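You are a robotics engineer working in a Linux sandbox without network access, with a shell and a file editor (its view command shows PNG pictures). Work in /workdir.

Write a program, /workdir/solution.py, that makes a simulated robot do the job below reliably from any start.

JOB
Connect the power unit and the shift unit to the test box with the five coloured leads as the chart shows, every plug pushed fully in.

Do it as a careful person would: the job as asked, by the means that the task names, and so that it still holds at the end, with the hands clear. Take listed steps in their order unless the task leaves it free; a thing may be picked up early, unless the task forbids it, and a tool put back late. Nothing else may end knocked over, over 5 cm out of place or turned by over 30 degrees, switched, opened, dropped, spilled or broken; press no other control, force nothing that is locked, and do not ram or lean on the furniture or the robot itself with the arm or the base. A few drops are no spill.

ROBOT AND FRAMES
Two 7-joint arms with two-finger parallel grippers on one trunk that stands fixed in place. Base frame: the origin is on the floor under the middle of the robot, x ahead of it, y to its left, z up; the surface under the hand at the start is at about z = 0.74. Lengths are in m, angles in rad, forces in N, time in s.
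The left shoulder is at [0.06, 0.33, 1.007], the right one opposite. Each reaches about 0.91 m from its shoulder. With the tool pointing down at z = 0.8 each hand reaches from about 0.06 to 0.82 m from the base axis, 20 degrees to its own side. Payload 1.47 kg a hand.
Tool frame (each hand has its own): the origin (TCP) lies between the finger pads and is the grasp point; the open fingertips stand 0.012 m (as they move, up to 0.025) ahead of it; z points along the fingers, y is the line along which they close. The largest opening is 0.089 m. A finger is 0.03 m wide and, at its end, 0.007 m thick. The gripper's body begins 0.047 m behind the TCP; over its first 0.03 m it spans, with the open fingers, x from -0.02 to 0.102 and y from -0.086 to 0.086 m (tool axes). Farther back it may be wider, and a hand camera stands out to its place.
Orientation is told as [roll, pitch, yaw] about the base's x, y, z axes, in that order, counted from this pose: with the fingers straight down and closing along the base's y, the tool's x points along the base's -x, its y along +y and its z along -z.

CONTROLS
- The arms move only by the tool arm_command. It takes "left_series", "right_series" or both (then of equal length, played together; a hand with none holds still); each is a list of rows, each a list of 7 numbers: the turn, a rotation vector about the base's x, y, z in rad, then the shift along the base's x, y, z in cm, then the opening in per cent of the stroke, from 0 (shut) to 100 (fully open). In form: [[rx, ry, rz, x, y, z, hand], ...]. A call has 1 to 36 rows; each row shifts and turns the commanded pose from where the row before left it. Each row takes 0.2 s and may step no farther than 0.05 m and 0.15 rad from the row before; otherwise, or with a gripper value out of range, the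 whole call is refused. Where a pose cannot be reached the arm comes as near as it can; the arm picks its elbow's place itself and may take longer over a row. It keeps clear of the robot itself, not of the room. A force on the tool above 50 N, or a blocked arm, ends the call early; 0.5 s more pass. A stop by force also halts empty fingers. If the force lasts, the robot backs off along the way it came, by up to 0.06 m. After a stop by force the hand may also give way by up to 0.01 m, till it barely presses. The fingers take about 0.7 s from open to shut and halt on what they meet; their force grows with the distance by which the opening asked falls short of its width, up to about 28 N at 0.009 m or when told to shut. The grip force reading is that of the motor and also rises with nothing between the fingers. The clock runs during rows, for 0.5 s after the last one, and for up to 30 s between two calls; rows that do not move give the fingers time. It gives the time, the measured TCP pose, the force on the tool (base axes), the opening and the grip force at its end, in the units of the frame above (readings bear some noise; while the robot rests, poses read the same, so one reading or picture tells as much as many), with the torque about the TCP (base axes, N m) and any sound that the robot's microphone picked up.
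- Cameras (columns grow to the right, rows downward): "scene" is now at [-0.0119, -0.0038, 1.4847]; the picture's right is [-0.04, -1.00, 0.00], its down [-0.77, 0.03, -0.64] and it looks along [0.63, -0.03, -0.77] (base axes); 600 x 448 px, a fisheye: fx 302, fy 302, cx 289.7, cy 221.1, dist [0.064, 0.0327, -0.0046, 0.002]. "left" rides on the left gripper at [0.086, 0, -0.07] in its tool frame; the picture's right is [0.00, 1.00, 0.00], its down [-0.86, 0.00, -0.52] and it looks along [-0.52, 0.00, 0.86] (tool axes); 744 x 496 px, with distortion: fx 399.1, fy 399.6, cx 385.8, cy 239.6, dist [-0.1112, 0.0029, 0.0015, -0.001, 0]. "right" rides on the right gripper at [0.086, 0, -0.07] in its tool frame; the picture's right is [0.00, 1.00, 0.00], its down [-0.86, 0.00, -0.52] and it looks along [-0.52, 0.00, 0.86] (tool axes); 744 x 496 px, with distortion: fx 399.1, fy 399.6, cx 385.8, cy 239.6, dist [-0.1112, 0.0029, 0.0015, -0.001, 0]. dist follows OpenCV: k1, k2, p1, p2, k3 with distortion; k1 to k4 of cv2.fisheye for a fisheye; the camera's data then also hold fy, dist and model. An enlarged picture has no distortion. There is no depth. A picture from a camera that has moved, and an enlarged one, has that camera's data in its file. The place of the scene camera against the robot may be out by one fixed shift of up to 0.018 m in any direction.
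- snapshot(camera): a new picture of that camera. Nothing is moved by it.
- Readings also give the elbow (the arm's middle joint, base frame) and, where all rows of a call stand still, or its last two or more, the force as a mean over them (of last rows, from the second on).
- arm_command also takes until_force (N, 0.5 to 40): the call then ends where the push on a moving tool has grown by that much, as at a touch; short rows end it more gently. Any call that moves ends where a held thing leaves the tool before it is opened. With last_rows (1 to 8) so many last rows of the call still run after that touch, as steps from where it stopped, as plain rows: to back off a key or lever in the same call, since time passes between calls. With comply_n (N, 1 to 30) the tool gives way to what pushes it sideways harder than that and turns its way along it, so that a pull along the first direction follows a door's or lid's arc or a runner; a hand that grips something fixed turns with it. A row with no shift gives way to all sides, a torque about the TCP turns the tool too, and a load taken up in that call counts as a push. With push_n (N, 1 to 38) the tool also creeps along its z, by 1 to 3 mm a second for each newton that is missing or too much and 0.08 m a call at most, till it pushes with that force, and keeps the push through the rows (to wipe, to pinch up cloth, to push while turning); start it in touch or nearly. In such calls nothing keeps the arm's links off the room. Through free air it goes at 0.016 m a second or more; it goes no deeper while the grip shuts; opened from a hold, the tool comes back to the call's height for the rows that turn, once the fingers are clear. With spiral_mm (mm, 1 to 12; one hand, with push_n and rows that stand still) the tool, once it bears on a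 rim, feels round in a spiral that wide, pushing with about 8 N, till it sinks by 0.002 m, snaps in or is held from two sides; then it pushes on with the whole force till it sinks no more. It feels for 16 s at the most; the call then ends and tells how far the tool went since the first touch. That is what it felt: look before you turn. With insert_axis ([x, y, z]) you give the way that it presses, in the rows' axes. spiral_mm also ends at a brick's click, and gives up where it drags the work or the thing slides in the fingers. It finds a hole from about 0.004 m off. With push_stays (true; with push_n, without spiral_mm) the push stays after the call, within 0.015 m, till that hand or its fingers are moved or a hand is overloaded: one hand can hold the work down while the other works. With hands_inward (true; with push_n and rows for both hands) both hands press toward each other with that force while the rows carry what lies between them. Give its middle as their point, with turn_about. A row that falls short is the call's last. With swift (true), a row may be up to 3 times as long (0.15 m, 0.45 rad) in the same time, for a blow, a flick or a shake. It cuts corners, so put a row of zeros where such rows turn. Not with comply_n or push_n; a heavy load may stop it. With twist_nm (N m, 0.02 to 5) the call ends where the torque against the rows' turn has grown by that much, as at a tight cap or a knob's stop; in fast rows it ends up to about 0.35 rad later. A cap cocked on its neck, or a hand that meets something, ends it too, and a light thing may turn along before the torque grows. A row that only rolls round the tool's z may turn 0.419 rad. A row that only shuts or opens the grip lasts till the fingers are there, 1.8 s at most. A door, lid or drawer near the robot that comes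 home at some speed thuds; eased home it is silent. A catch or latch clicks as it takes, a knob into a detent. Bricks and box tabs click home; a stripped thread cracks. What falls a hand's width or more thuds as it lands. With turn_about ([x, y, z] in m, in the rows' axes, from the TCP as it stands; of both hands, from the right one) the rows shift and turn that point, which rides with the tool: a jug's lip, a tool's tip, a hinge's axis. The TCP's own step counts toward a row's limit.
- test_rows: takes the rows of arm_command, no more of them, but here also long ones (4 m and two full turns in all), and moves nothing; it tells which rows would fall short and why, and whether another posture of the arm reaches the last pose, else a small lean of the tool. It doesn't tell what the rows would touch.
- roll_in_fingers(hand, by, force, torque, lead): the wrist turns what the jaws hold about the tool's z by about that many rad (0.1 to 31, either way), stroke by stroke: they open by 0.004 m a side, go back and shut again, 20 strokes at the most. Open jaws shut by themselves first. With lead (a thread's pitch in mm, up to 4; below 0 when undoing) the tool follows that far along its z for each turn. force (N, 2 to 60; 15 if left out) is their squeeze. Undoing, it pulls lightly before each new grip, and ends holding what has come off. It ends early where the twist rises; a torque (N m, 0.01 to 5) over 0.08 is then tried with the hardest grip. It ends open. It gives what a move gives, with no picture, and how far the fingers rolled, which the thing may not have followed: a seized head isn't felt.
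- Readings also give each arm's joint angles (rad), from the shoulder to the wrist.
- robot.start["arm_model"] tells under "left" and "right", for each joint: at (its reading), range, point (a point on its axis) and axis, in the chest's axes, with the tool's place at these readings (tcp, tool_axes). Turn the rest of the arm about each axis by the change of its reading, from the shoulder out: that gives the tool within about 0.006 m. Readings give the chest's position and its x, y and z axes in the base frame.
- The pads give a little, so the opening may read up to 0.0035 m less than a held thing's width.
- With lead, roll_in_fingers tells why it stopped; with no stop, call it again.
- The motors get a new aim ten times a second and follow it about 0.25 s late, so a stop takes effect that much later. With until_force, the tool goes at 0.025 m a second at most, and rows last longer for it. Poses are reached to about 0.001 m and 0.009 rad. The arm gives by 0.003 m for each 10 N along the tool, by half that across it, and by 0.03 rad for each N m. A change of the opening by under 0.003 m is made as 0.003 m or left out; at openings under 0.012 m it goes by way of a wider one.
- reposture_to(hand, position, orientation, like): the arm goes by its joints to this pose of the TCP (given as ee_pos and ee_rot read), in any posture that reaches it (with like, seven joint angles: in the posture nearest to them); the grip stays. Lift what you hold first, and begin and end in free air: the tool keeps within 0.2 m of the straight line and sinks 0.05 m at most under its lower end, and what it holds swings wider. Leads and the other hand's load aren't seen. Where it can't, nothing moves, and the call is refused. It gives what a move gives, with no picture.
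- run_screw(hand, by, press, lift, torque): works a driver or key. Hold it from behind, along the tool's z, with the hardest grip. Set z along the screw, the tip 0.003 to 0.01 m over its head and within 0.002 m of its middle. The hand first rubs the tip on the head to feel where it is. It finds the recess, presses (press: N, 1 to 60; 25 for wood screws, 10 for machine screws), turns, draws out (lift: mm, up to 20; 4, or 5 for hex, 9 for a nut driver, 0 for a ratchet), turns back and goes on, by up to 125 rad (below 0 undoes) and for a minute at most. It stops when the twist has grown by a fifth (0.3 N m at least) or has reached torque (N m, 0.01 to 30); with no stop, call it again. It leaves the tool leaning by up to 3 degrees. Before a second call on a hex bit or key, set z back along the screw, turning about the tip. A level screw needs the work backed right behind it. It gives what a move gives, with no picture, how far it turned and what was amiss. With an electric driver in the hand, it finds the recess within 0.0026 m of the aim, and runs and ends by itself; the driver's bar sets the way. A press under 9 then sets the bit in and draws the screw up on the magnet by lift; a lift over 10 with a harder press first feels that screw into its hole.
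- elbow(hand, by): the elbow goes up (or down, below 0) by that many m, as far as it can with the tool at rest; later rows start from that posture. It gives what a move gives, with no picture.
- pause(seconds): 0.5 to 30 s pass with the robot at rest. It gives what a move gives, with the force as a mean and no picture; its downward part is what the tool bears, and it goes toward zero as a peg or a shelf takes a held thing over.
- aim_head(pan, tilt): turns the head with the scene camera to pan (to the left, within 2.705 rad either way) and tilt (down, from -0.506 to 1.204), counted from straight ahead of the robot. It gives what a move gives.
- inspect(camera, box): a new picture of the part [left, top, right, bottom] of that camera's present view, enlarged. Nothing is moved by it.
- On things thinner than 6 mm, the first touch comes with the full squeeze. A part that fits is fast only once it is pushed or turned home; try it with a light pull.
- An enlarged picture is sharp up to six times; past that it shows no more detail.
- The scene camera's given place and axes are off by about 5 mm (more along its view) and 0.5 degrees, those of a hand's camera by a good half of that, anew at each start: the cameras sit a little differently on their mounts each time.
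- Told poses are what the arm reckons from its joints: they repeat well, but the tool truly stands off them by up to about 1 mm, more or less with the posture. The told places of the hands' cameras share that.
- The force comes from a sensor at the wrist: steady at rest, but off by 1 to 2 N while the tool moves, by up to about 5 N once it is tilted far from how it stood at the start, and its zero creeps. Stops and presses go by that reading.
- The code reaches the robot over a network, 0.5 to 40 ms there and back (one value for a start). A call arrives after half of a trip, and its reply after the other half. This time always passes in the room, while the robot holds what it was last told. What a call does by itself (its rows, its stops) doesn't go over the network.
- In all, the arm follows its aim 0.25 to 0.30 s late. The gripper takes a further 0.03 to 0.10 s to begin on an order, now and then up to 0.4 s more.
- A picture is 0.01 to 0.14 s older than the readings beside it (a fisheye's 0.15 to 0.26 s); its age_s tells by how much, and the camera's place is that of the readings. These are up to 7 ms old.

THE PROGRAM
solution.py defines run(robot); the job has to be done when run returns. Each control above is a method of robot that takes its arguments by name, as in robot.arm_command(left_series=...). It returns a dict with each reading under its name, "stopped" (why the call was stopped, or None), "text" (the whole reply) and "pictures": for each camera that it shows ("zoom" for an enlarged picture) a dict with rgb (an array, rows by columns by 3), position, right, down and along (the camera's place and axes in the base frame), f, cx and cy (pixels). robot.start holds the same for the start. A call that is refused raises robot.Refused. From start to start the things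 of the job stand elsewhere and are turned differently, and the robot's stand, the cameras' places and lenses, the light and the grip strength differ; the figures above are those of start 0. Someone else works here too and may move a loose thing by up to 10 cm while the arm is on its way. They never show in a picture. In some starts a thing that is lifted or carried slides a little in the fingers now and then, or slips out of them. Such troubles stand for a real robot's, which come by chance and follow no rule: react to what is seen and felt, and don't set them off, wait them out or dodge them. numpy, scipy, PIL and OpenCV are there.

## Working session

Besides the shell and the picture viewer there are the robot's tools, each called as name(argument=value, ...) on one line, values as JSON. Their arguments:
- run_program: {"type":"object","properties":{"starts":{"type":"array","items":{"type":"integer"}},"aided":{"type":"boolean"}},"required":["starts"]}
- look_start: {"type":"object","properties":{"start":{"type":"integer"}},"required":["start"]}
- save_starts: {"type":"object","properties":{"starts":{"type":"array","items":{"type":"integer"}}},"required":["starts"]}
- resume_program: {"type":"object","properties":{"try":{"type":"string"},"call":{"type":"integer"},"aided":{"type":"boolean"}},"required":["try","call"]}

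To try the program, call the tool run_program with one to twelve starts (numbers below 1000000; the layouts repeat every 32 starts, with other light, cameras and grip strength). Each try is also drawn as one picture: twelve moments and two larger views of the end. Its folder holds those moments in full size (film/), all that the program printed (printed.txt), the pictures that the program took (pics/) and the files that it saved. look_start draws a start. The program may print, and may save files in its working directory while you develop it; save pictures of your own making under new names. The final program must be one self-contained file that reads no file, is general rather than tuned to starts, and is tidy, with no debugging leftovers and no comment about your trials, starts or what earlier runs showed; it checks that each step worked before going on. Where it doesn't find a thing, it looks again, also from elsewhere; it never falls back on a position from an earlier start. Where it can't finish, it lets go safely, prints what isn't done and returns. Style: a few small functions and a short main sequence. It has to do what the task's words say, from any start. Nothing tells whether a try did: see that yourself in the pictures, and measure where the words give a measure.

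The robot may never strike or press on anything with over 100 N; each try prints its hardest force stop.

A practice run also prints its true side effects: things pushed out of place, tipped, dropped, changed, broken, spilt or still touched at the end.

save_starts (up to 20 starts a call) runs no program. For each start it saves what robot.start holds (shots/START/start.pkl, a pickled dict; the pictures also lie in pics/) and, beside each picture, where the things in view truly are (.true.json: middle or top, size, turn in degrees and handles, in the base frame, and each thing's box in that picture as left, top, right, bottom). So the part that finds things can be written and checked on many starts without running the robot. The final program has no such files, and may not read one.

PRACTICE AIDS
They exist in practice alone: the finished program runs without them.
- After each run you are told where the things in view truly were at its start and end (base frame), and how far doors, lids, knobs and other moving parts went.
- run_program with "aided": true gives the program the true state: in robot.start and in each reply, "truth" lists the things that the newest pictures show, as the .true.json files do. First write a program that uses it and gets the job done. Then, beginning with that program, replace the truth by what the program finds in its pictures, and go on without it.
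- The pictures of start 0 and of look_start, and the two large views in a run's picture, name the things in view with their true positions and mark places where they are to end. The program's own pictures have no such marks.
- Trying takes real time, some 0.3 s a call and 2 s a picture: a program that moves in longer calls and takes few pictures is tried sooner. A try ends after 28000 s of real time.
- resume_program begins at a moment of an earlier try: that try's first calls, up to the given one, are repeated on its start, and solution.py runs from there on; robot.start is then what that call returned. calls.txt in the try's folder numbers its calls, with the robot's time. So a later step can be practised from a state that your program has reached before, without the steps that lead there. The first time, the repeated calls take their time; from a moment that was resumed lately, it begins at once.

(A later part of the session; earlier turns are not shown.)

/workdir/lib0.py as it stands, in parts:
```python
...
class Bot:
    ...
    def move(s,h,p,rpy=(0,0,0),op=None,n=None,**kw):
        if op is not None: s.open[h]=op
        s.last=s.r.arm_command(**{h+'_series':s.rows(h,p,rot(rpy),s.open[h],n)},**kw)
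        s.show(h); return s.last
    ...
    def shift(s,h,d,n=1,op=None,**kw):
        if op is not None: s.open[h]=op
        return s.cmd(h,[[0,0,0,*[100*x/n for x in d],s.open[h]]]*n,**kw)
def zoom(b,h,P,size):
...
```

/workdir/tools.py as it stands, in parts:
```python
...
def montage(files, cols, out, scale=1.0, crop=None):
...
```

run_program(starts=[0], aided=true)

```text
start 0: the program ran to its end; ended at 45 s after 51 calls; force stops 0; side effects: none; picture: runs/005_start0/film.png
truly, at the start (base frame, m): red lead middle [0.301, 0.169, 0.743]; red plug middle [0.395, 0.248, 0.747], turned -63.0 degrees; red plug middle [0.42, 0.198, 0.747], turned -63.0 degrees; yellow lead middle [0.288, 0.06, 0.743]; yellow plug middle [0.387, 0.133, 0.747], turned -66.0 degrees; yellow plug middle [0.407, 0.082, 0.747], turned -68.0 degrees; blue lead middle [0.29, 0.006, 0.745]; blue plug middle [0.397, -0.049, 0.747], turned -101.0 degrees; blue plug middle [0.416, 0.003, 0.747], turned -104.0 degrees; white lead middle [0.287, -0.145, 0.743]; white plug middle [0.409, -0.159, 0.747], turned -83.0 degrees; white plug middle [0.402, -0.103, 0.747], turned -83.0 degrees; black lead middle [0.271, -0.28, 0.743]; black plug middle [0.394, -0.271, 0.747], turned -73.0 degrees; black plug middle [0.377, -0.218, 0.747], turned -73.0 degrees
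truly, at the end (base frame, m): red lead middle [0.301, 0.169, 0.743]; red plug middle [0.395, 0.248, 0.747], turned -63.0 degrees; red plug middle [0.42, 0.198, 0.747], turned -63.0 degrees; yellow lead middle [0.288, 0.06, 0.743]; yellow plug middle [0.387, 0.133, 0.747], turned -66.0 degrees; yellow plug middle [0.407, 0.082, 0.747], turned -68.0 degrees; blue lead middle [0.29, 0.006, 0.745]; blue plug middle [0.397, -0.049, 0.747], turned -101.0 degrees; blue plug middle [0.416, 0.003, 0.747], turned -104.0 degrees; white lead middle [0.331, -0.236, 0.755]; white plug middle [0.463, -0.295, 0.783], turned -90.0 degrees; white plug middle [0.405, -0.104, 0.747], turned -49.0 degrees; black lead middle [0.271, -0.28, 0.743]; black plug middle [0.394, -0.271, 0.747], turned -73.0 degrees; black plug middle [0.377, -0.218, 0.747], turned -73.0 degrees
4, 0.0] F [-0.1, 0.2, 0.2] M [-0.03, 0.0, 0.0] w 0.036 0.1 None
t=44.7 right [0.4539, -0.295, 0.8524] [0.005, 0.052, 0.0] F [0.0, 0.1, 0.1] M [0.0, 0.01, 0.0] w 0.036 0.1 None
[{'name': 'red lead', 'centre': [0.301, 0.169, 0.743], 'corners': [[0.228, 0.156, 0.742], [0.249, 0.121, 0.742], [0.392, 0.184, 0.747], [0.366, 0.234, 0.747]], 'top_z': 0.747}, {'name': 'red plug', 'centre': [0.395, 0.248, 0.747], 'size': [0.018, 0.014, 0.048], 'yaw': -63.0, 'tilt': 90, 'foot_top_z': [0.74, 0.754]}, {'name': 'red plug', 'centre': [0.42, 0.198, 0.747], 'size': [0.018, 0.014, 0.048], 'yaw': -63.0, 'tilt': 90, 'foot_top_z': [0.74, 0.754]}, {'name': 'yellow lead', 'centre': [0.288, 0.06, 0.743], 'corners': [[0.221, 0.055, 0.742], [0.236, 0.012, 0.742], [0.378, 0.07, 0.747], [0.358, 0.12, 0.747]], 'top_z': 0.747}, {'name': 'yellow plug', 'centre': [0.387, 0.133, 0.747], 'size': [0.018, 0.014, 0.048], 'yaw': -66.0, 'tilt': 90, 'foot_top_z':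 [0.74, 0.754]}, {'name': 'yellow plug', 'centre': [0.407, 0.082, 0.747], 'size': [0.018, 0.014, 0.048], 'yaw': -68.0, 'tilt': 90, 'foot_top_z': [0.74, 0.754]}, {'name': 'blue lead', 'centre': [0.29, 0.006, 0.745], 'corners': [[0.22, 0.002, 0.743], [0.365, -0.043, 0.747], [0.385, 0.01, 0.747], [0.225, 0.043, 0.747]], 'top_z': 0.748}, {'name': 'blue plug', 'centre': [0.397, -0.049, 0.747], 'size': [0.018, 0.014, 0.048], 'yaw': -101.0, 'tilt': 90, 'foot_top_z': [0.74, 0.754]}, {'name': 'blue plug', 'centre': [0.416, 0.003, 0.747], 'size': [0.018, 0.014, 0.048], 'yaw': -104.0, 'tilt': 90, 'foot_top_z': [0.74, 0.754]}, {'name': 'white lead', 'centre': [0.331, -0.236, 0.755], 'corners': [[0.27, -0.224, 0.744], [0.284, -0.275, 0.752], [0.431, -0.295, 0.784], [0.381, -0.125, 0.747]], 'top_z': 0.784}, {'name': 'white plug', 'centre': [0.463, -0.295, 0.783], 'size': [0.018, 0.014, 0.048], 'yaw': -90.0, 'tilt': 88, 'foot_top_z': [0.775, 0.79]}, {'name': 'white plug', 'centre': [0.405, -0.104, 0.747], 'size': [0.018, 0.014, 0.048], 'yaw': -49.0, 'tilt': 90, 'foot_top_z': [0.74, 0.754]}, {'name': 'black lead', 'centre': [0.271, -0.28, 0.743], 'corners': [[0.197, -0.281, 0.742], [0.213, -0.318, 0.742], [0.363, -0.281, 0.747], [0.346, -0.228, 0.747]], 'top_z': 0.747}, {'name': 'black plug', 'centre': [0.394, -0.271, 0.747], 'size': [0.018, 0.014, 0.048], 'yaw': -73.0, 'tilt': 90, 'foot_top_z': [0.74, 0.754]}, {'name': 'black plug', 'centre': [0.377, -0.218, 0.747], 'size': [0.018, 0.014, 0.048], 'yaw': -73.0, 'tilt': 90, 'foot_top_z': [0.74, 0.754]}]
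```

```bash
cd /workdir; grep -v "^\[{" runs/005_start0/printed.txt | cut -c1-400 | grep -v "^left\|^chest\|^head"; python3 -c "
from tools import *
fs=sorted(glob.glob('runs/005_start0/pics/*zoom.png'))
print(fs)
montage([cv2.imread(f)[::-1,::-1].copy() for f in fs],3,'view/a.png',0.75)
"
```

```text
t=2.2 right [0.4191, -0.35, 0.7749] [0.0, 0.003, 0.002] F [0.4, 0.1, 0.4] M [-0.04, 0.05, 0.01] w 0.0 22.5 None
t=3.3 right [0.4199, -0.3504, 0.7751] [-0.001, 0.0, 0.0] F [0.1, -0.3, 0.2] M [0.03, 0.03, 0.0] w 0.0 22.4 None
t=5.3 right [0.4197, -0.3499, 0.7645] [-0.001, 0.0, 0.0] F [0.1, 0.1, 0.5] M [-0.03, 0.02, 0.01] w 0.0 22.7 stopped in row 8 (right hand): the force on the tool changed by as much as was asked; the commanded pose now lies on the row's line, as far along as the tool got
    ["stopped in row 8 (right hand): the force on the tool changed by as much as was asked; the commanded pose now lies on the row's line, as far along as the tool got"]
t=6.5 right [0.4197, -0.35, 0.7645] [-0.001, 0.0, 0.0] F [0.4, 0.4, 0.5] M [-0.03, 0.05, 0.02] w 0.0 22.4 None
t=7.2 right [0.4193, -0.3508, 0.7837] [-0.001, 0.0, 0.0] F [-0.1, -0.2, 0.2] M [0.03, 0.01, 0.0] w 0.0 22.9 None
t=7.9 right [0.4207, -0.3494, 0.776] [-0.001, 0.0, 0.0] F [0.4, 0.0, 0.2] M [0.0, 0.05, 0.01] w 0.0179 0.1 None
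t=9.0 right [0.4203, -0.3498, 0.7758] [-0.001, 0.0, 0.0] F [-0.1, -0.2, 0.2] M [0.03, 0.0, 0.0] w 0.0179 0.0 None
t=11.0 right [0.4209, -0.3486, 0.7653] [-0.001, 0.0, 0.0] F [0.1, -0.1, 0.5] M [0.04, -0.01, 0.0] w 0.0179 0.1 stopped in row 7 (right hand): the force on the tool changed by as much as was asked; the commanded pose now lies on the row's line, as far along as the tool got
    ["stopped in row 7 (right hand): the force on the tool changed by as much as was asked; the commanded pose now lies on the row's line, as far along as the tool got"]
t=12.1 right [0.4208, -0.3495, 0.7655] [-0.001, 0.0, 0.0] F [-0.2, 0.0, 0.4] M [0.0, 0.0, 0.0] w 0.0179 0.1 None
t=12.9 right [0.4204, -0.3501, 0.7847] [-0.003, 0.0, 0.0] F [-0.1, -0.1, -0.4] M [0.02, 0.0, 0.0] w 0.0179 0.0 None
t=13.6 right [0.4205, -0.3498, 0.7757] [0.005, 0.0, 0.0] F [0.3, 0.0, 0.1] M [-0.01, 0.03, 0.01] w 0.0307 0.1 None
t=14.7 right [0.4203, -0.35, 0.7756] [0.005, 0.0, 0.0] F [0.1, -0.3, 0.2] M [0.04, 0.03, 0.01] w 0.0307 0.0 None
t=16.6 right [0.4203, -0.3488, 0.765] [0.005, 0.0, 0.0] F [-0.1, -0.3, 0.2] M [0.03, -0.02, 0.01] w 0.0307 0.0 stopped in row 7 (right hand): the force on the tool changed by as much as was asked; the commanded pose now lies on the row's line, as far along as the tool got
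    ["stopped in row 7 (right hand): the force on the tool changed by as much as was asked; the commanded pose now lies on the row's line, as far along as the tool got"]
t=17.8 right [0.4203, -0.3488, 0.765] [0.005, 0.0, 0.0] F [0.0, -0.3, 0.2] M [0.03, 0.0, 0.01] w 0.0307 0.1 None
t=18.7 right [0.42, -0.3496, 0.7854] [0.005, -0.002, 0.0] F [-0.1, -0.1, 0.1] M [0.02, -0.01, 0.0] w 0.0307 0.2 None
t=20.0 right [0.4199, -0.3502, 0.7747] [-0.004, 0.0, 0.0] F [0.1, 0.4, -0.1] M [-0.07, 0.01, 0.01] w 0.044 0.1 None
t=21.1 right [0.4199, -0.3502, 0.7748] [-0.004, 0.0, 0.0] F [0.3, 0.3, 0.3] M [-0.05, 0.03, 0.01] w 0.044 0.0 None
t=23.0 right [0.4199, -0.35, 0.7638] [-0.002, 0.0, 0.0] F [-0.2, 0.0, 0.2] M [-0.01, -0.02, 0.01] w 0.044 0.1 stopped in row 7 (right hand): the force on the tool changed by as much as was asked; the commanded pose now lies on the row's line, as far along as the tool got
    ["stopped in row 7 (right hand): the force on the tool changed by as much as was asked; the commanded pose now lies on the row's line, as far along as the tool got"]
t=24.2 right [0.4198, -0.35, 0.7638] [-0.004, 0.0, 0.0] F [-0.2, 0.0, 0.1] M [-0.01, -0.02, 0.01] w 0.044 0.0 None
t=24.9 right [0.4197, -0.3504, 0.7832] [-0.004, -0.002, 0.0] F [0.2, 0.1, 0.3] M [-0.02, 0.04, 0.0] w 0.044 0.0 None
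t=25.8 right [0.4199, -0.349, 0.8512] [0.005, 0.0, 0.0] F [0.3, 0.4, -0.1] M [-0.05, 0.06, -0.01] w 0.036 0.0 None
t=27.4 right [0.3997, -0.1605, 0.8067] [-0.009, 0.007, 0.122] F [0.3, 0.3, 0.1] M [-0.02, 0.03, 0.02] w 0.036 0.1 None
t=28.6 right [0.3987, -0.1601, 0.7669] [0.007, -0.003, 0.122] F [0.2, -0.2, 0.5] M [0.03, 0.03, 0.0] w 0.036 0.0 None
t=29.7 right [0.3986, -0.1601, 0.7668] [0.007, -0.003, 0.122] F [0.3, -0.1, 0.2] M [0.02, 0.05, 0.0] w 0.0179 28.3 None
t=30.9 right [0.3988, -0.1599, 0.8173] [0.007, -0.003, 0.124] F [0.3, 0.0, 0.0] M [0.0, 0.07, 0.0] w 0.0179 28.4 None
t=33.5 right [0.4261, -0.2986, 0.8018] [0.0, -0.002, -0.004] F [0.1, -0.1, 0.0] M [0.01, 0.03, -0.01] w 0.0179 28.0 None
t=35.9 right [0.4404, -0.2982, 0.8009] [-0.002, -0.002, -0.004] F [-0.7, 0.0, -0.2] M [0.02, -0.01, 0.0] w 0.0179 28.2 stopped in row 9 (right hand): the force on the tool changed by as much as was asked; the commanded pose now lies on the row's line, as far along as the tool got
    ["stopped in row 9 (right hand): the force on the tool changed by as much as was asked; the commanded pose now lies on the row's line, as far along as the tool got"]
t=41.3 right [0.4539, -0.2954, 0.8027] [0.005, 0.054, 0.0] F [-1.4, 0.7, -0.1] M [-0.09, -0.02, 0.01] w 0.0179 27.7 stopped in row 2 (right hand): it sank and bears again, or is held from two sides; the commanded pose is now the measured one
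    ['the right tool went since the first touch: [0.0132, 0.0029, 0.0013]', 'heard: snap', 'stopped in row 2 (right hand): it sank and bears again, or is held from two sides; the commanded pose is now the measured one']
time: 41.3
right_ee_pos: [0.4539, -0.2954, 0.8027]
right_ee_rot: [0.005, 0.054, 0.0]
right_force: [-1.4, 0.7, -0.1]
right_mean force: [-9.28, -0.01, 1.57]
right_moment: [-0.09, -0.02, 0.01]
right_grip_width: 0.0179
right_grip_force: 27.7
right_joint angles: [1.888, -0.372, -1.826, 2.44, -0.538, 0.737, -2.66]
right_elbow: [0.145, -0.4268, 1.2752]
right joints allow a turn about the tool's z of: [6.109, -0.698]
the right tool went since the first touch: [0.0132, 0.0029, 0.0013]
heard: snap
stopped in row 2 (right hand): it sank and bears again, or is held from two sides; the commanded pose is now the measured one
t=42.6 right [0.4538, -0.2954, 0.8027] [0.007, 0.051, 0.0] F [-0.1, 0.4, -0.3] M [-0.05, -0.02, 0.01] w 0.0179 28.5 stopped in row 3 (right hand): the force on the tool changed by as much as was asked; the commanded pose now lies on the row's line, as far along as the tool got
    ["stopped in row 3 (right hand): the force on the tool changed by as much as was asked; the commanded pose now lies on the row's line, as far along as the tool got"]
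t=43.5 right [0.4536, -0.2954, 0.8026] [0.005, 0.054, 0.0] F [-0.1, 0.2, 0.2] M [-0.03, 0.0, 0.0] w 0.036 0.1 None
t=44.7 right [0.4539, -0.295, 0.8524] [0.005, 0.052, 0.0] F [0.0, 0.1, 0.1] M [0.0, 0.01, 0.0] w 0.036 0.1 None
['runs/005_start0/pics/028_zoom.png', 'runs/005_start0/pics/032_zoom.png', 'runs/005_start0/pics/035_zoom.png', 'runs/005_start0/pics/038_zoom.png', 'runs/005_start0/pics/041_zoom.png', 'runs/005_start0/pics/043_zoom.png', 'runs/005_start0/pics/046_zoom.png', 'runs/005_start0/pics/050_zoom.png', 'runs/005_start0/pics/055_zoom.png', 'runs/005_start0/pics/057_zoom.png']
```

View /workdir/view/a.png

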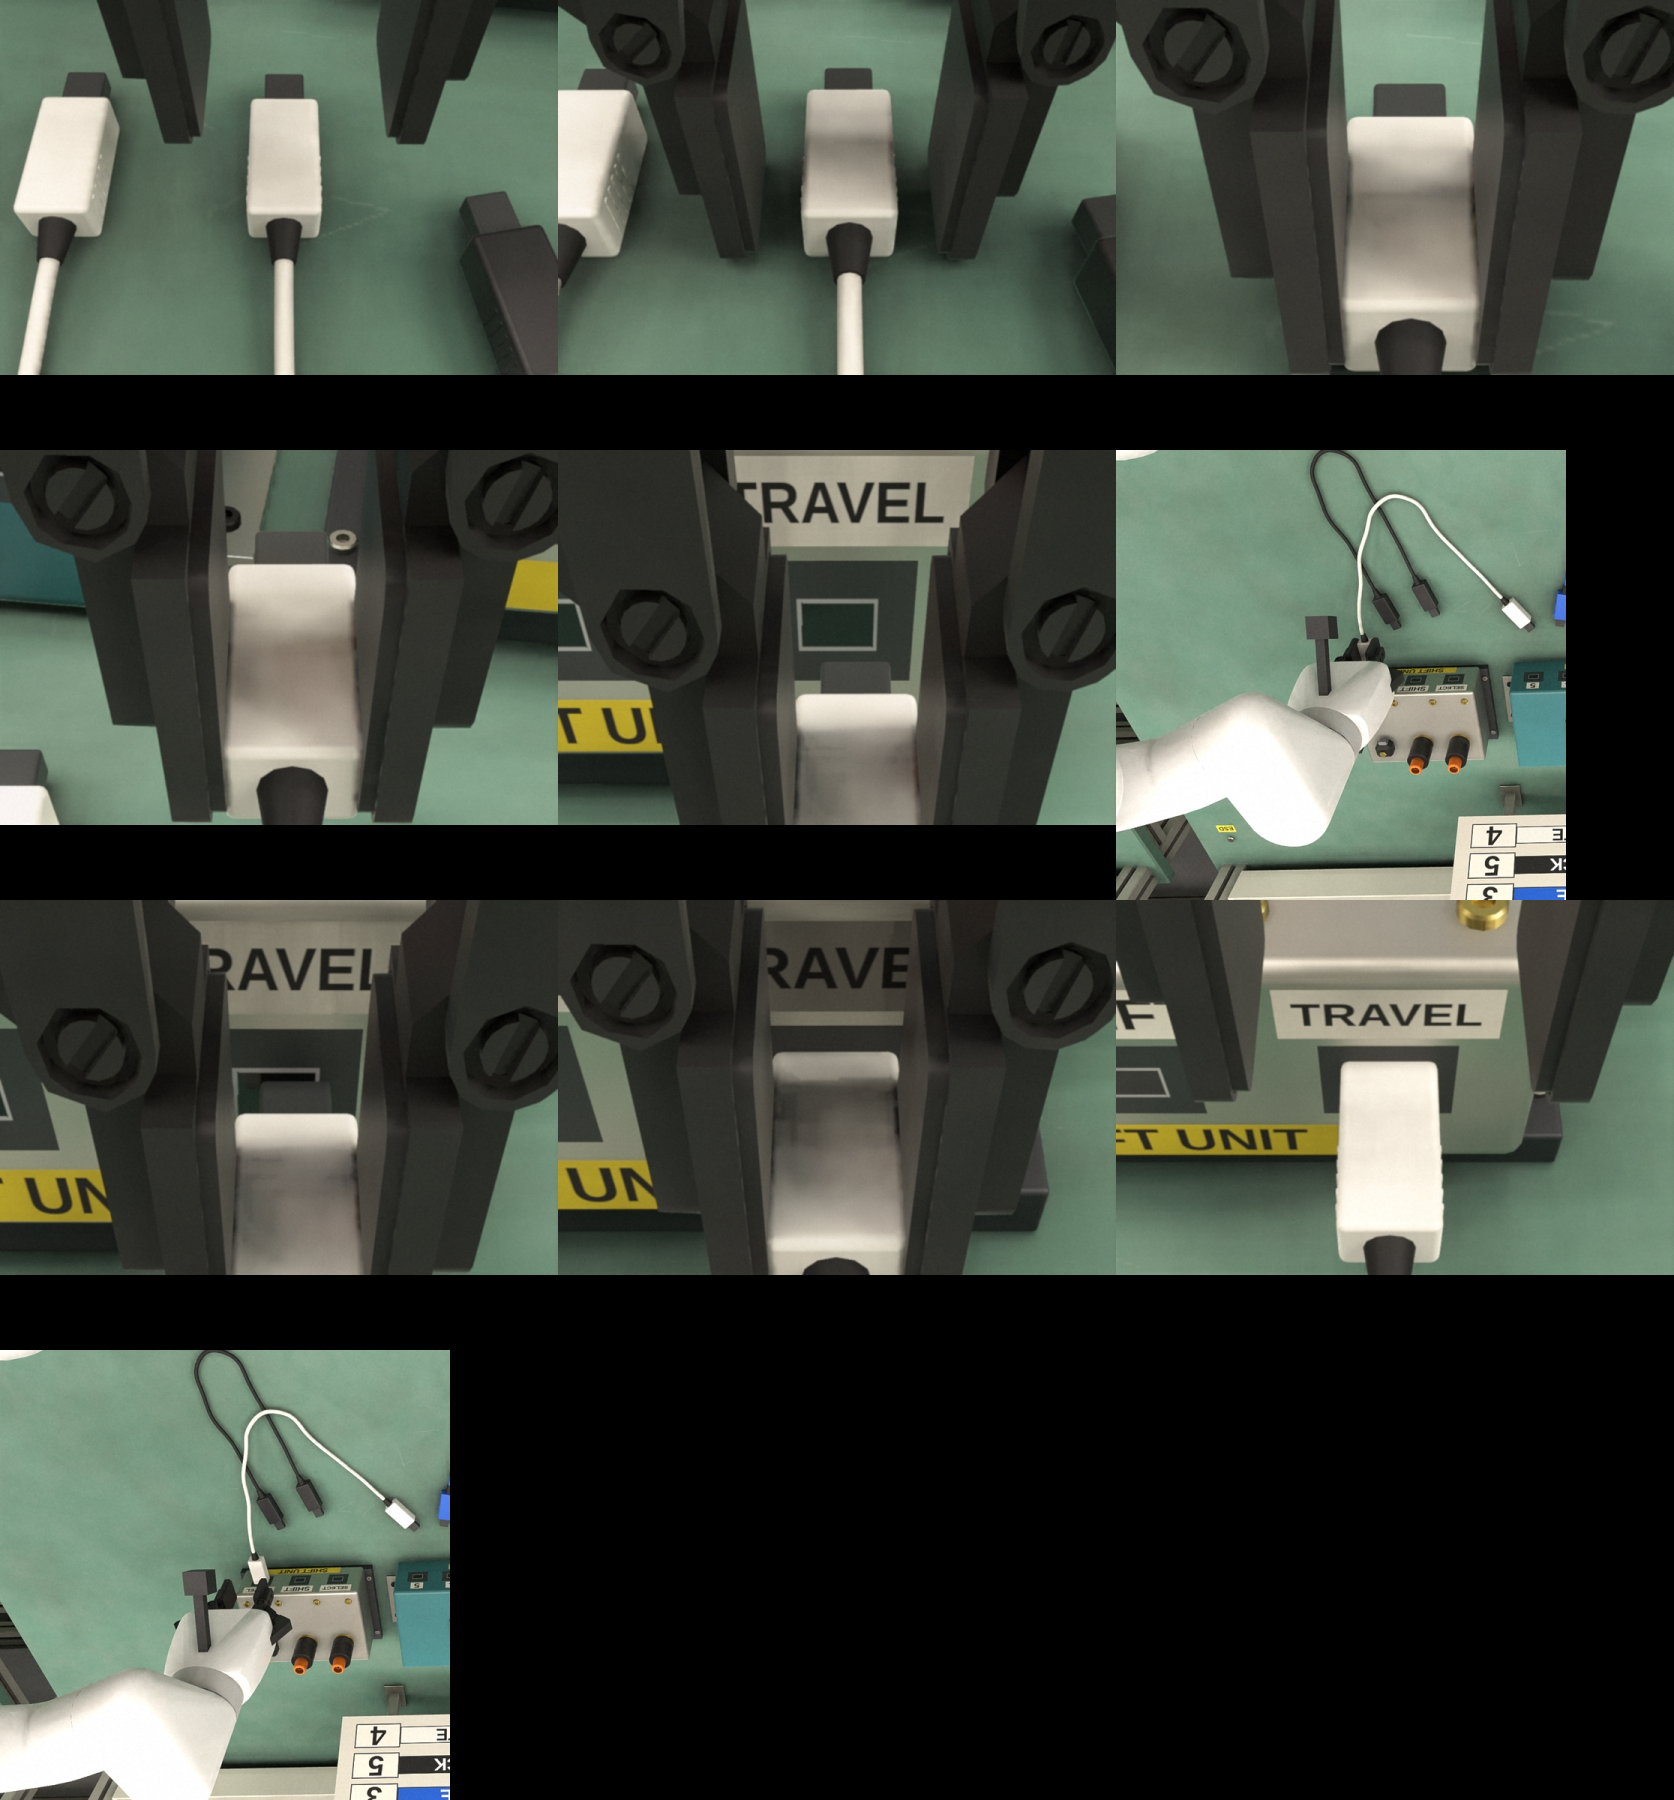

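```bash
cd /workdir; cat lib0.py > solution.py; cat >> solution.py <<'EOF'
def run(robot):
    b=Bot(robot); h='right'
    yaw=np.radians(7); a=np.array([np.cos(yaw),np.sin(yaw),0])
    c=np.array([0.409,-0.159,0.747])-0.010*a
    b.move(h,c+[0,0,0.06],(0,0,yaw),op=35)
    b.move(h,c+[0,0,0.020],(0,0,yaw),n=3)
    b.shift(h,(0,0,0),op=0)
    b.shift(h,(0,0,0.05),n=3)
    P=np.array([0.4365,-0.2953,0.8020])
    b.move(h,P,(0,0,0),n=10)
    for dy,dz in [(0,0),(0.001,0),(-0.001,0),(0,0.001),(0,-0.001),(0.002,0),(-0.002,0),(0,0.002),(0,-0.002)]:
        print('--',dy,dz)
        b.move(h,P+[0,dy,dz],(0,0,0),n=2)
        b.move(h,P+[0,dy,dz],(0,0,0),n=2)
        b.shift(h,(0.020,0,0),n=10,until_force=3)
        b.shift(h,(-0.015,0,0),n=3)
    b.move(h,P,(0,0,0),n=2)
    b.move(h,P,(0,0,0),n=2)
    print('-- slow push')
    b.shift(h,(0.006,0,0),n=3)
    for i in range(14):
        b.shift(h,(0.001,0,0),n=1)
    zoom(b,h,(0.475,-0.295,0.782),80)
    print('-- slow pull')
    for i in range(18):
        b.shift(h,(-0.001,0,0),n=1)
    zoom(b,h,(0.475,-0.295,0.782),80)
EOF
```

```text
(no output)
```

run_program(starts=[0], aided=true)

```text
start 0: the program ran to its end; ended at 75 s after 80 calls; force stops 0; side effects: tb white lead a is still touched; picture: runs/006_start0/film.png
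truly, at the start (base frame, m): red lead middle [0.301, 0.169, 0.743]; red plug middle [0.395, 0.248, 0.747], turned -63.0 degrees; red plug middle [0.42, 0.198, 0.747], turned -63.0 degrees; yellow lead middle [0.288, 0.06, 0.743]; yellow plug middle [0.387, 0.133, 0.747], turned -66.0 degrees; yellow plug middle [0.407, 0.082, 0.747], turned -68.0 degrees; blue lead middle [0.29, 0.006, 0.745]; blue plug middle [0.397, -0.049, 0.747], turned -101.0 degrees; blue plug middle [0.416, 0.003, 0.747], turned -104.0 degrees; white lead middle [0.287, -0.145, 0.743]; white plug middle [0.409, -0.159, 0.747], turned -83.0 degrees; white plug middle [0.402, -0.103, 0.747], turned -83.0 degrees; black lead middle [0.271, -0.28, 0.743]; black plug middle [0.394, -0.271, 0.747], turned -73.0 degrees; black plug middle [0.377, -0.218, 0.747], turned -73.0 degrees
truly, at the end (base frame, m): red lead middle [0.301, 0.169, 0.743]; red plug middle [0.395, 0.248, 0.747], turned -63.0 degrees; red plug middle [0.42, 0.198, 0.747], turned -63.0 degrees; yellow lead middle [0.288, 0.06, 0.743]; yellow plug middle [0.387, 0.133, 0.747], turned -66.0 degrees; yellow plug middle [0.407, 0.082, 0.747], turned -68.0 degrees; blue lead middle [0.29, 0.006, 0.745]; blue plug middle [0.397, -0.049, 0.747], turned -101.0 degrees; blue plug middle [0.416, 0.003, 0.747], turned -104.0 degrees; white lead middle [0.323, -0.233, 0.754]; white plug middle [0.448, -0.295, 0.782], turned -90.0 degrees; white plug middle [0.406, -0.104, 0.747], turned -47.0 degrees; black lead middle [0.271, -0.28, 0.743]; black plug middle [0.394, -0.271, 0.747], turned -73.0 degrees; black plug middle [0.377, -0.218, 0.747], turned -73.0 degrees
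F [-12.6, -0.9, 6.4] M [-0.05, 0.04, -0.05] w 0.0179 27.5 None
t=61.3 right [0.4486, -0.2954, 0.8018] [0.003, 0.007, 0.009] F [-14.3, 0.4, 7.6] M [-0.02, 0.1, 0.01] w 0.0179 27.6 None
t=62.0 right [0.4488, -0.2953, 0.8018] [0.002, 0.007, 0.005] F [-14.8, -0.9, 7.8] M [-0.06, 0.12, -0.04] w 0.0179 27.7 None
-- slow pull
t=62.8 right [0.4488, -0.2954, 0.8018] [0.003, 0.007, 0.008] F [-13.2, 0.4, 6.9] M [-0.04, 0.11, 0.0] w 0.0179 27.8 None
t=63.5 right [0.4487, -0.2954, 0.8017] [0.003, 0.006, 0.009] F [-10.9, 0.5, 5.3] M [-0.03, 0.13, 0.01] w 0.0179 28.2 None
t=64.2 right [0.4487, -0.2954, 0.8017] [0.003, 0.004, 0.009] F [-8.8, 0.6, 4.3] M [-0.04, 0.12, 0.01] w 0.0179 27.5 None
t=65.0 right [0.4487, -0.2954, 0.8017] [0.004, 0.001, 0.007] F [-6.7, 0.4, 3.0] M [-0.02, 0.11, 0.0] w 0.0179 27.6 None
t=65.7 right [0.4487, -0.2954, 0.8016] [0.004, 0.0, 0.007] F [-4.7, 0.4, 2.0] M [-0.01, 0.09, 0.01] w 0.0179 28.1 None
t=66.4 right [0.4486, -0.2954, 0.8016] [0.004, -0.002, 0.007] F [-2.3, 0.4, 0.8] M [-0.04, 0.13, 0.0] w 0.0179 27.4 None
t=67.2 right [0.4486, -0.2954, 0.8015] [0.004, -0.003, 0.007] F [-0.1, 0.3, -0.2] M [-0.03, 0.11, 0.0] w 0.0179 27.5 None
t=67.9 right [0.4485, -0.2954, 0.8015] [0.004, -0.005, 0.007] F [2.5, 0.0, -0.9] M [0.0, 0.08, 0.0] w 0.0179 28.0 None
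t=68.6 right [0.4485, -0.2954, 0.8015] [0.003, -0.005, 0.005] F [6.1, 0.1, -4.3] M [-0.02, 0.11, 0.0] w 0.0179 27.4 None
t=69.3 right [0.4484, -0.2954, 0.8014] [0.004, -0.009, 0.005] F [7.2, 0.1, -3.4] M [-0.02, 0.08, -0.01] w 0.0179 27.6 None
t=70.1 right [0.4466, -0.2954, 0.8015] [0.004, -0.006, 0.005] F [4.9, 0.2, -3.3] M [-0.05, 0.05, 0.0] w 0.0179 27.9 None
t=70.8 right [0.4456, -0.2953, 0.8012] [0.004, -0.007, 0.005] F [4.1, 0.1, -1.8] M [-0.03, 0.0, 0.0] w 0.0179 27.5 None
t=71.5 right [0.4418, -0.2954, 0.8018] [0.004, -0.004, 0.005] F [0.6, 0.1, -1.9] M [-0.03, 0.16, -0.01] w 0.0179 28.1 None
t=72.3 right [0.4423, -0.2953, 0.8016] [0.003, -0.005, 0.007] F [-0.1, 0.1, -0.4] M [-0.02, 0.01, 0.0] w 0.0179 28.2 None
t=73.0 right [0.4413, -0.2953, 0.8015] [0.003, -0.005, 0.007] F [0.1, 0.2, -0.1] M [-0.04, 0.01, 0.0] w 0.0179 27.6 None
t=73.7 right [0.4404, -0.2953, 0.8012] [0.003, -0.005, 0.007] F [0.1, 0.4, 0.1] M [-0.07, 0.03, 0.0] w 0.0179 27.9 None
t=74.5 right [0.439, -0.2952, 0.8016] [0.003, -0.005, 0.007] F [0.2, 0.0, -0.1] M [-0.01, 0.03, -0.01] w 0.0179 28.0 None
t=75.2 right [0.438, -0.2952, 0.8018] [0.003, -0.005, 0.007] F [0.1, 0.0, 0.1] M [-0.01, 0.01, -0.01] w 0.0179 27.8 None
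```

```bash
cd /workdir; d=$(ls -d runs/* | tail -1); grep -v "^ *\[.stopped" $d/printed.txt | cut -c1-150
```

```text
t=1.9 right [0.399, -0.1603, 0.8078] [-0.002, 0.001, 0.123] F [-0.1, 0.5, 0.1] M [-0.07, 0.0, 0.0] w 0.0307 0.1 None
t=3.0 right [0.3991, -0.1602, 0.767] [-0.002, 0.0, 0.121] F [0.4, -0.5, 0.3] M [0.04, 0.05, 0.0] w 0.0307 0.0 None
t=4.2 right [0.3992, -0.1601, 0.7669] [0.004, -0.002, 0.122] F [0.0, -0.3, 0.1] M [0.03, 0.01, 0.01] w 0.0179 27.7 None
t=5.5 right [0.3987, -0.1607, 0.8173] [0.004, -0.002, 0.122] F [0.3, -0.6, 0.1] M [0.08, 0.05, 0.0] w 0.0179 27.8 None
t=8.2 right [0.4368, -0.2946, 0.8022] [-0.007, 0.002, 0.002] F [0.1, 0.2, 0.2] M [-0.02, 0.03, 0.0] w 0.0179 28.1 None
-- 0 0
t=9.1 right [0.4368, -0.2961, 0.8022] [0.004, 0.002, 0.002] F [0.1, 0.3, 0.1] M [-0.04, 0.03, 0.0] w 0.0179 28.5 None
t=10.0 right [0.4367, -0.2953, 0.8012] [0.004, -0.007, -0.009] F [0.5, 0.2, -0.1] M [-0.02, 0.09, 0.0] w 0.0179 27.9 None
t=11.6 right [0.4423, -0.2951, 0.801] [0.004, -0.007, -0.007] F [-0.2, 0.3, 0.2] M [0.04, -0.04, 0.02] w 0.0179 27.9 stopped in row 5 (right hand): th
t=12.7 right [0.4279, -0.2951, 0.8013] [0.004, -0.009, -0.007] F [-0.2, 0.3, -0.3] M [-0.03, -0.01, 0.01] w 0.0179 27.4 None
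-- 0.001 0
t=13.7 right [0.4359, -0.2942, 0.8021] [-0.005, 0.002, 0.0] F [0.1, -0.2, 0.1] M [0.02, 0.02, -0.01] w 0.0179 27.9 None
t=14.6 right [0.4366, -0.2945, 0.802] [0.004, 0.002, 0.0] F [0.2, 0.0, 0.1] M [0.01, 0.03, 0.0] w 0.0179 27.6 None
t=16.2 right [0.4434, -0.295, 0.8014] [0.004, 0.0, 0.0] F [0.8, -0.1, -1.0] M [0.0, 0.01, 0.0] w 0.0179 28.1 stopped in row 6 (right hand): the force 
t=17.4 right [0.4278, -0.2941, 0.8023] [0.004, 0.0, 0.002] F [0.3, -0.1, 0.1] M [0.03, 0.04, 0.0] w 0.0179 27.8 None
-- -0.001 0
t=18.3 right [0.4363, -0.2969, 0.8019] [0.004, 0.002, 0.0] F [0.0, 0.2, 0.2] M [-0.04, 0.0, -0.01] w 0.0179 28.1 None
t=19.2 right [0.4363, -0.2968, 0.8018] [-0.005, 0.002, 0.0] F [0.0, 0.3, 0.0] M [-0.03, 0.0, 0.0] w 0.0179 27.0 None
t=20.8 right [0.443, -0.2955, 0.8015] [-0.004, 0.0, 0.003] F [1.3, 2.2, -1.2] M [0.03, 0.03, 0.06] w 0.0179 27.5 stopped in row 6 (right hand): the fo
t=21.9 right [0.4274, -0.2964, 0.8026] [-0.005, 0.002, 0.0] F [0.1, 0.0, 0.1] M [0.01, 0.02, 0.0] w 0.0179 28.1 None
-- 0 0.001
t=22.9 right [0.4362, -0.2947, 0.802] [-0.005, 0.002, 0.0] F [0.1, -0.1, 0.0] M [0.01, 0.02, 0.0] w 0.0179 27.8 None
t=23.8 right [0.4363, -0.2955, 0.8031] [0.003, 0.0, 0.0] F [0.2, -0.3, -0.3] M [0.04, 0.03, -0.01] w 0.0179 27.5 None
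t=25.2 right [0.441, -0.296, 0.8036] [0.003, 0.0, 0.0] F [-0.9, 0.3, -0.2] M [-0.05, -0.07, 0.0] w 0.0179 27.2 stopped in row 5 (right hand): the forc
t=26.4 right [0.4262, -0.2959, 0.8035] [0.003, 0.0, 0.0] F [-0.1, -0.3, -0.5] M [0.04, -0.01, 0.0] w 0.0179 27.8 None
-- 0 -0.001
t=27.3 right [0.4363, -0.2954, 0.8009] [0.003, 0.002, 0.0] F [0.3, -0.1, -0.3] M [0.0, 0.05, 0.0] w 0.0179 28.3 None
t=28.2 right [0.4362, -0.2954, 0.8013] [-0.001, -0.003, 0.002] F [0.1, -0.1, -0.1] M [0.02, 0.02, 0.01] w 0.0179 27.8 None
t=29.7 right [0.4428, -0.2952, 0.8015] [-0.001, -0.003, 0.0] F [0.4, 0.1, -0.3] M [-0.02, 0.01, -0.01] w 0.0179 27.9 stopped in row 5 (right hand): th
t=30.8 right [0.4272, -0.2948, 0.8012] [-0.001, -0.003, 0.0] F [0.2, 0.1, 0.0] M [-0.02, 0.05, 0.0] w 0.0179 27.8 None
-- 0.002 0
t=31.7 right [0.4364, -0.2939, 0.8023] [-0.001, -0.003, 0.0] F [0.1, -0.1, -0.1] M [0.0, 0.01, -0.01] w 0.0179 27.9 None
t=32.7 right [0.4364, -0.2931, 0.8021] [-0.001, -0.003, 0.0] F [0.2, 0.1, 0.1] M [-0.02, 0.04, 0.0] w 0.0179 27.7 None
t=34.2 right [0.441, -0.2932, 0.8012] [-0.002, 0.0, 0.0] F [-0.2, -0.3, 0.3] M [0.02, 0.09, 0.0] w 0.0179 28.2 stopped in row 5 (right hand): the forc
t=35.3 right [0.426, -0.2924, 0.8018] [-0.002, 0.0, 0.0] F [-0.2, 0.0, -0.3] M [0.01, -0.03, 0.0] w 0.0179 28.0 None
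-- -0.002 0
t=36.2 right [0.4372, -0.2981, 0.8027] [-0.002, 0.0, 0.0] F [-0.1, -0.4, 0.3] M [0.06, -0.01, -0.01] w 0.0179 28.0 None
t=37.2 right [0.4359, -0.2966, 0.8017] [-0.002, 0.0, 0.0] F [0.1, -0.3, 0.2] M [0.05, 0.02, 0.0] w 0.0179 27.4 None
t=38.7 right [0.4411, -0.2971, 0.8007] [0.0, 0.005, 0.0] F [-0.5, 0.2, 0.1] M [-0.02, 0.03, -0.01] w 0.0179 28.1 stopped in row 5 (right hand): the fo
t=39.9 right [0.4262, -0.2965, 0.8018] [0.0, 0.005, 0.0] F [0.3, 0.3, -0.2] M [-0.05, 0.05, -0.01] w 0.0179 28.1 None
-- 0 0.002
t=40.8 right [0.4364, -0.2957, 0.8035] [0.009, -0.004, 0.0] F [0.0, -0.1, 0.2] M [0.02, 0.02, -0.01] w 0.0179 28.2 None
t=41.7 right [0.4362, -0.2956, 0.8047] [0.0, -0.004, 0.0] F [0.0, -0.1, -0.2] M [0.01, 0.0, -0.01] w 0.0179 27.8 None
t=43.2 right [0.4409, -0.2961, 0.8037] [0.0, -0.004, 0.0] F [-0.3, 0.2, -0.2] M [-0.04, 0.01, 0.0] w 0.0179 28.3 stopped in row 5 (right hand): the fo
t=44.3 right [0.4256, -0.2954, 0.8038] [0.0, -0.004, 0.0] F [-0.1, 0.2, 0.0] M [-0.04, 0.0, -0.02] w 0.0179 28.0 None
-- 0 -0.002
t=45.2 right [0.4374, -0.2957, 0.8009] [-0.003, 0.002, -0.002] F [-0.2, 0.3, 0.3] M [-0.05, -0.04, 0.0] w 0.0179 27.2 None
t=46.2 right [0.4361, -0.2948, 0.7996] [-0.003, 0.002, -0.002] F [-0.1, 0.1, 0.2] M [-0.03, 0.0, -0.01] w 0.0179 27.6 None
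t=47.6 right [0.4411, -0.295, 0.7997] [-0.003, 0.002, -0.002] F [-0.8, 0.0, 0.0] M [-0.02, 0.02, 0.0] w 0.0179 28.2 stopped in row 5 (right hand): the
t=48.8 right [0.4263, -0.2952, 0.7999] [-0.003, 0.002, -0.002] F [0.1, 0.3, 0.0] M [-0.05, 0.02, 0.0] w 0.0179 27.5 None
t=49.7 right [0.4369, -0.2953, 0.8021] [-0.003, 0.002, -0.002] F [0.1, 0.0, 0.0] M [0.0, 0.03, 0.0] w 0.0179 28.8 None
t=50.6 right [0.4361, -0.2953, 0.8019] [0.005, 0.002, 0.007] F [-0.2, 0.1, 0.0] M [-0.01, -0.03, -0.01] w 0.0179 28.3 None
-- slow push
t=51.8 right [0.4415, -0.2957, 0.8015] [0.005, 0.002, 0.007] F [0.2, 0.1, 0.3] M [-0.02, 0.02, 0.0] w 0.0179 27.9 None
t=52.5 right [0.4426, -0.2955, 0.8017] [0.005, 0.002, 0.007] F [-0.4, 0.4, 0.5] M [-0.02, 0.04, 0.01] w 0.0179 28.1 None
t=53.2 right [0.443, -0.2955, 0.8019] [0.005, 0.004, 0.007] F [-2.5, 0.3, 0.8] M [-0.01, 0.01, 0.0] w 0.0179 27.5 None
t=54.0 right [0.444, -0.2956, 0.8016] [0.005, 0.004, 0.007] F [-4.2, 0.4, 1.8] M [-0.02, 0.0, 0.0] w 0.0179 28.4 None
t=54.7 right [0.4444, -0.2955, 0.8014] [0.003, -0.002, 0.007] F [-4.1, 0.6, 1.1] M [-0.05, 0.08, 0.0] w 0.0179 27.7 None
t=55.4 right [0.4449, -0.2954, 0.8015] [0.003, 0.0, 0.007] F [-5.6, 0.6, 2.0] M [-0.05, 0.04, 0.0] w 0.0179 28.0 None
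t=56.2 right [0.4463, -0.2956, 0.8016] [0.003, -0.002, 0.007] F [-4.5, 0.4, 1.5] M [-0.03, 0.05, -0.01] w 0.0179 27.4 None
t=56.9 right [0.4468, -0.2957, 0.8016] [0.003, 0.0, 0.007] F [-6.3, 0.4, 2.9] M [-0.02, 0.07, -0.01] w 0.0179 28.0 None
t=57.6 right [0.4468, -0.2953, 0.8016] [0.003, 0.0, 0.005] F [-6.8, -1.4, 3.3] M [-0.01, 0.07, -0.05] w 0.0179 27.7 None
t=58.4 right [0.4472, -0.2954, 0.8016] [0.003, 0.002, 0.007] F [-8.3, 0.2, 3.9] M [-0.01, 0.07, 0.0] w 0.0179 27.9 None
t=59.1 right [0.4476, -0.2955, 0.8016] [0.002, 0.003, 0.005] F [-10.3, -1.0, 5.3] M [-0.06, 0.07, -0.05] w 0.0179 28.3 None
t=59.8 right [0.4477, -0.2956, 0.8016] [0.003, 0.003, 0.007] F [-10.9, 0.3, 5.4] M [-0.01, 0.07, 0.0] w 0.0179 28.0 None
t=60.5 right [0.4481, -0.2954, 0.8017] [0.002, 0.005, 0.005] F [-12.6, -0.9, 6.4] M [-0.05, 0.04, -0.05] w 0.0179 27.5 None
t=61.3 right [0.4486, -0.2954, 0.8018] [0.003, 0.007, 0.009] F [-14.3, 0.4, 7.6] M [-0.02, 0.1, 0.01] w 0.0179 27.6 None
t=62.0 right [0.4488, -0.2953, 0.8018] [0.002, 0.007, 0.005] F [-14.8, -0.9, 7.8] M [-0.06, 0.12, -0.04] w 0.0179 27.7 None
-- slow pull
t=62.8 right [0.4488, -0.2954, 0.8018] [0.003, 0.007, 0.008] F [-13.2, 0.4, 6.9] M [-0.04, 0.11, 0.0] w 0.0179 27.8 None
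t=63.5 right [0.4487, -0.2954, 0.8017] [0.003, 0.006, 0.009] F [-10.9, 0.5, 5.3] M [-0.03, 0.13, 0.01] w 0.0179 28.2 None
t=64.2 right [0.4487, -0.2954, 0.8017] [0.003, 0.004, 0.009] F [-8.8, 0.6, 4.3] M [-0.04, 0.12, 0.01] w 0.0179 27.5 None
t=65.0 right [0.4487, -0.2954, 0.8017] [0.004, 0.001, 0.007] F [-6.7, 0.4, 3.0] M [-0.02, 0.11, 0.0] w 0.0179 27.6 None
t=65.7 right [0.4487, -0.2954, 0.8016] [0.004, 0.0, 0.007] F [-4.7, 0.4, 2.0] M [-0.01, 0.09, 0.01] w 0.0179 28.1 None
t=66.4 right [0.4486, -0.2954, 0.8016] [0.004, -0.002, 0.007] F [-2.3, 0.4, 0.8] M [-0.04, 0.13, 0.0] w 0.0179 27.4 None
t=67.2 right [0.4486, -0.2954, 0.8015] [0.004, -0.003, 0.007] F [-0.1, 0.3, -0.2] M [-0.03, 0.11, 0.0] w 0.0179 27.5 None
t=67.9 right [0.4485, -0.2954, 0.8015] [0.004, -0.005, 0.007] F [2.5, 0.0, -0.9] M [0.0, 0.08, 0.0] w 0.0179 28.0 None
t=68.6 right [0.4485, -0.2954, 0.8015] [0.003, -0.005, 0.005] F [6.1, 0.1, -4.3] M [-0.02, 0.11, 0.0] w 0.0179 27.4 None
t=69.3 right [0.4484, -0.2954, 0.8014] [0.004, -0.009, 0.005] F [7.2, 0.1, -3.4] M [-0.02, 0.08, -0.01] w 0.0179 27.6 None
t=70.1 right [0.4466, -0.2954, 0.8015] [0.004, -0.006, 0.005] F [4.9, 0.2, -3.3] M [-0.05, 0.05, 0.0] w 0.0179 27.9 None
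t=70.8 right [0.4456, -0.2953, 0.8012] [0.004, -0.007, 0.005] F [4.1, 0.1, -1.8] M [-0.03, 0.0, 0.0] w 0.0179 27.5 None
t=71.5 right [0.4418, -0.2954, 0.8018] [0.004, -0.004, 0.005] F [0.6, 0.1, -1.9] M [-0.03, 0.16, -0.01] w 0.0179 28.1 None
t=72.3 right [0.4423, -0.2953, 0.8016] [0.003, -0.005, 0.007] F [-0.1, 0.1, -0.4] M [-0.02, 0.01, 0.0] w 0.0179 28.2 None
t=73.0 right [0.4413, -0.2953, 0.8015] [0.003, -0.005, 0.007] F [0.1, 0.2, -0.1] M [-0.04, 0.01, 0.0] w 0.0179 27.6 None
t=73.7 right [0.4404, -0.2953, 0.8012] [0.003, -0.005, 0.007] F [0.1, 0.4, 0.1] M [-0.07, 0.03, 0.0] w 0.0179 27.9 None
t=74.5 right [0.439, -0.2952, 0.8016] [0.003, -0.005, 0.007] F [0.2, 0.0, -0.1] M [-0.01, 0.03, -0.01] w 0.0179 28.0 None
t=75.2 right [0.438, -0.2952, 0.8018] [0.003, -0.005, 0.007] F [0.1, 0.0, 0.1] M [-0.01, 0.01, -0.01] w 0.0179 27.8 None
```

```bash
cd /workdir; sed -i 's/if extra: print(.   .,extra)/extra=[l[:90] for l in extra if not l.startswith("stopped")]\n        if extra: print("   ",extra, s.last.get(h+"_mean force"))/; s/l\[.stopped.\])$/(l["stopped"] or "")[:100])/' lib0.py; cat lib0.py > solution.py; cat >> solution.py <<'EOF'
def truth(b):
    r=b.r.inspect(camera='right',box=[300,300,470,420])
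    print('    TRUTH',[(t['centre'],t['yaw'],t['tilt']) for t in r['truth'] if t['name']=='white plug' and t['centre'][2]>0.76])
def run(robot):
    b=Bot(robot); h='right'
    yaw=np.radians(7); a=np.array([np.cos(yaw),np.sin(yaw),0])
    c=np.array([0.409,-0.159,0.747])-0.010*a
    b.move(h,c+[0,0,0.06],(0,0,yaw),op=35)
    b.move(h,c+[0,0,0.020],(0,0,yaw),n=3)
    b.shift(h,(0,0,0),op=0)
    b.shift(h,(0,0,0.05),n=3)
    P=np.array([0.4385,-0.2953,0.8016])
    b.move(h,P,(0,0,0),n=10)
    nose=[0.034,0,-0.02]
    for off,kw in [((0,0),dict(push_n=25,spiral_mm=4,turn_about=nose)),((0,0),dict(push_n=15,spiral_mm=4,turn_about=nose)),((0.002,0.001),dict(push_n=20,spiral_mm=4,turn_about=nose)),((0,0),dict(push_n=15,spiral_mm=4)),((0,0),dict(push_n=20,comply_n=1,turn_about=nose)),((0,0),dict(push_n=20))]:
        print('--',off,kw)
        b.move(h,P+[0,*off],(0,0,0),n=3)
        try:
            b.shift(h,(0,0,0),n=2 if 'spiral_mm' in kw else 12,insert_axis=[1,0,0],**kw)
        except robot.Refused as e:
            print('refused',e); continue
        truth(b)
        b.shift(h,(0,0,0),n=3)
        for f in (8,8,8,8):
            r=b.shift(h,(-0.018,0,0),n=9,until_force=f) if f==8 and 0 else b.shift(h,(-0.005,0,0),n=2)
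        b.shift(h,(-0.005,0,0),n=2)
        truth(b)
EOF
```

```text
(no output)
```

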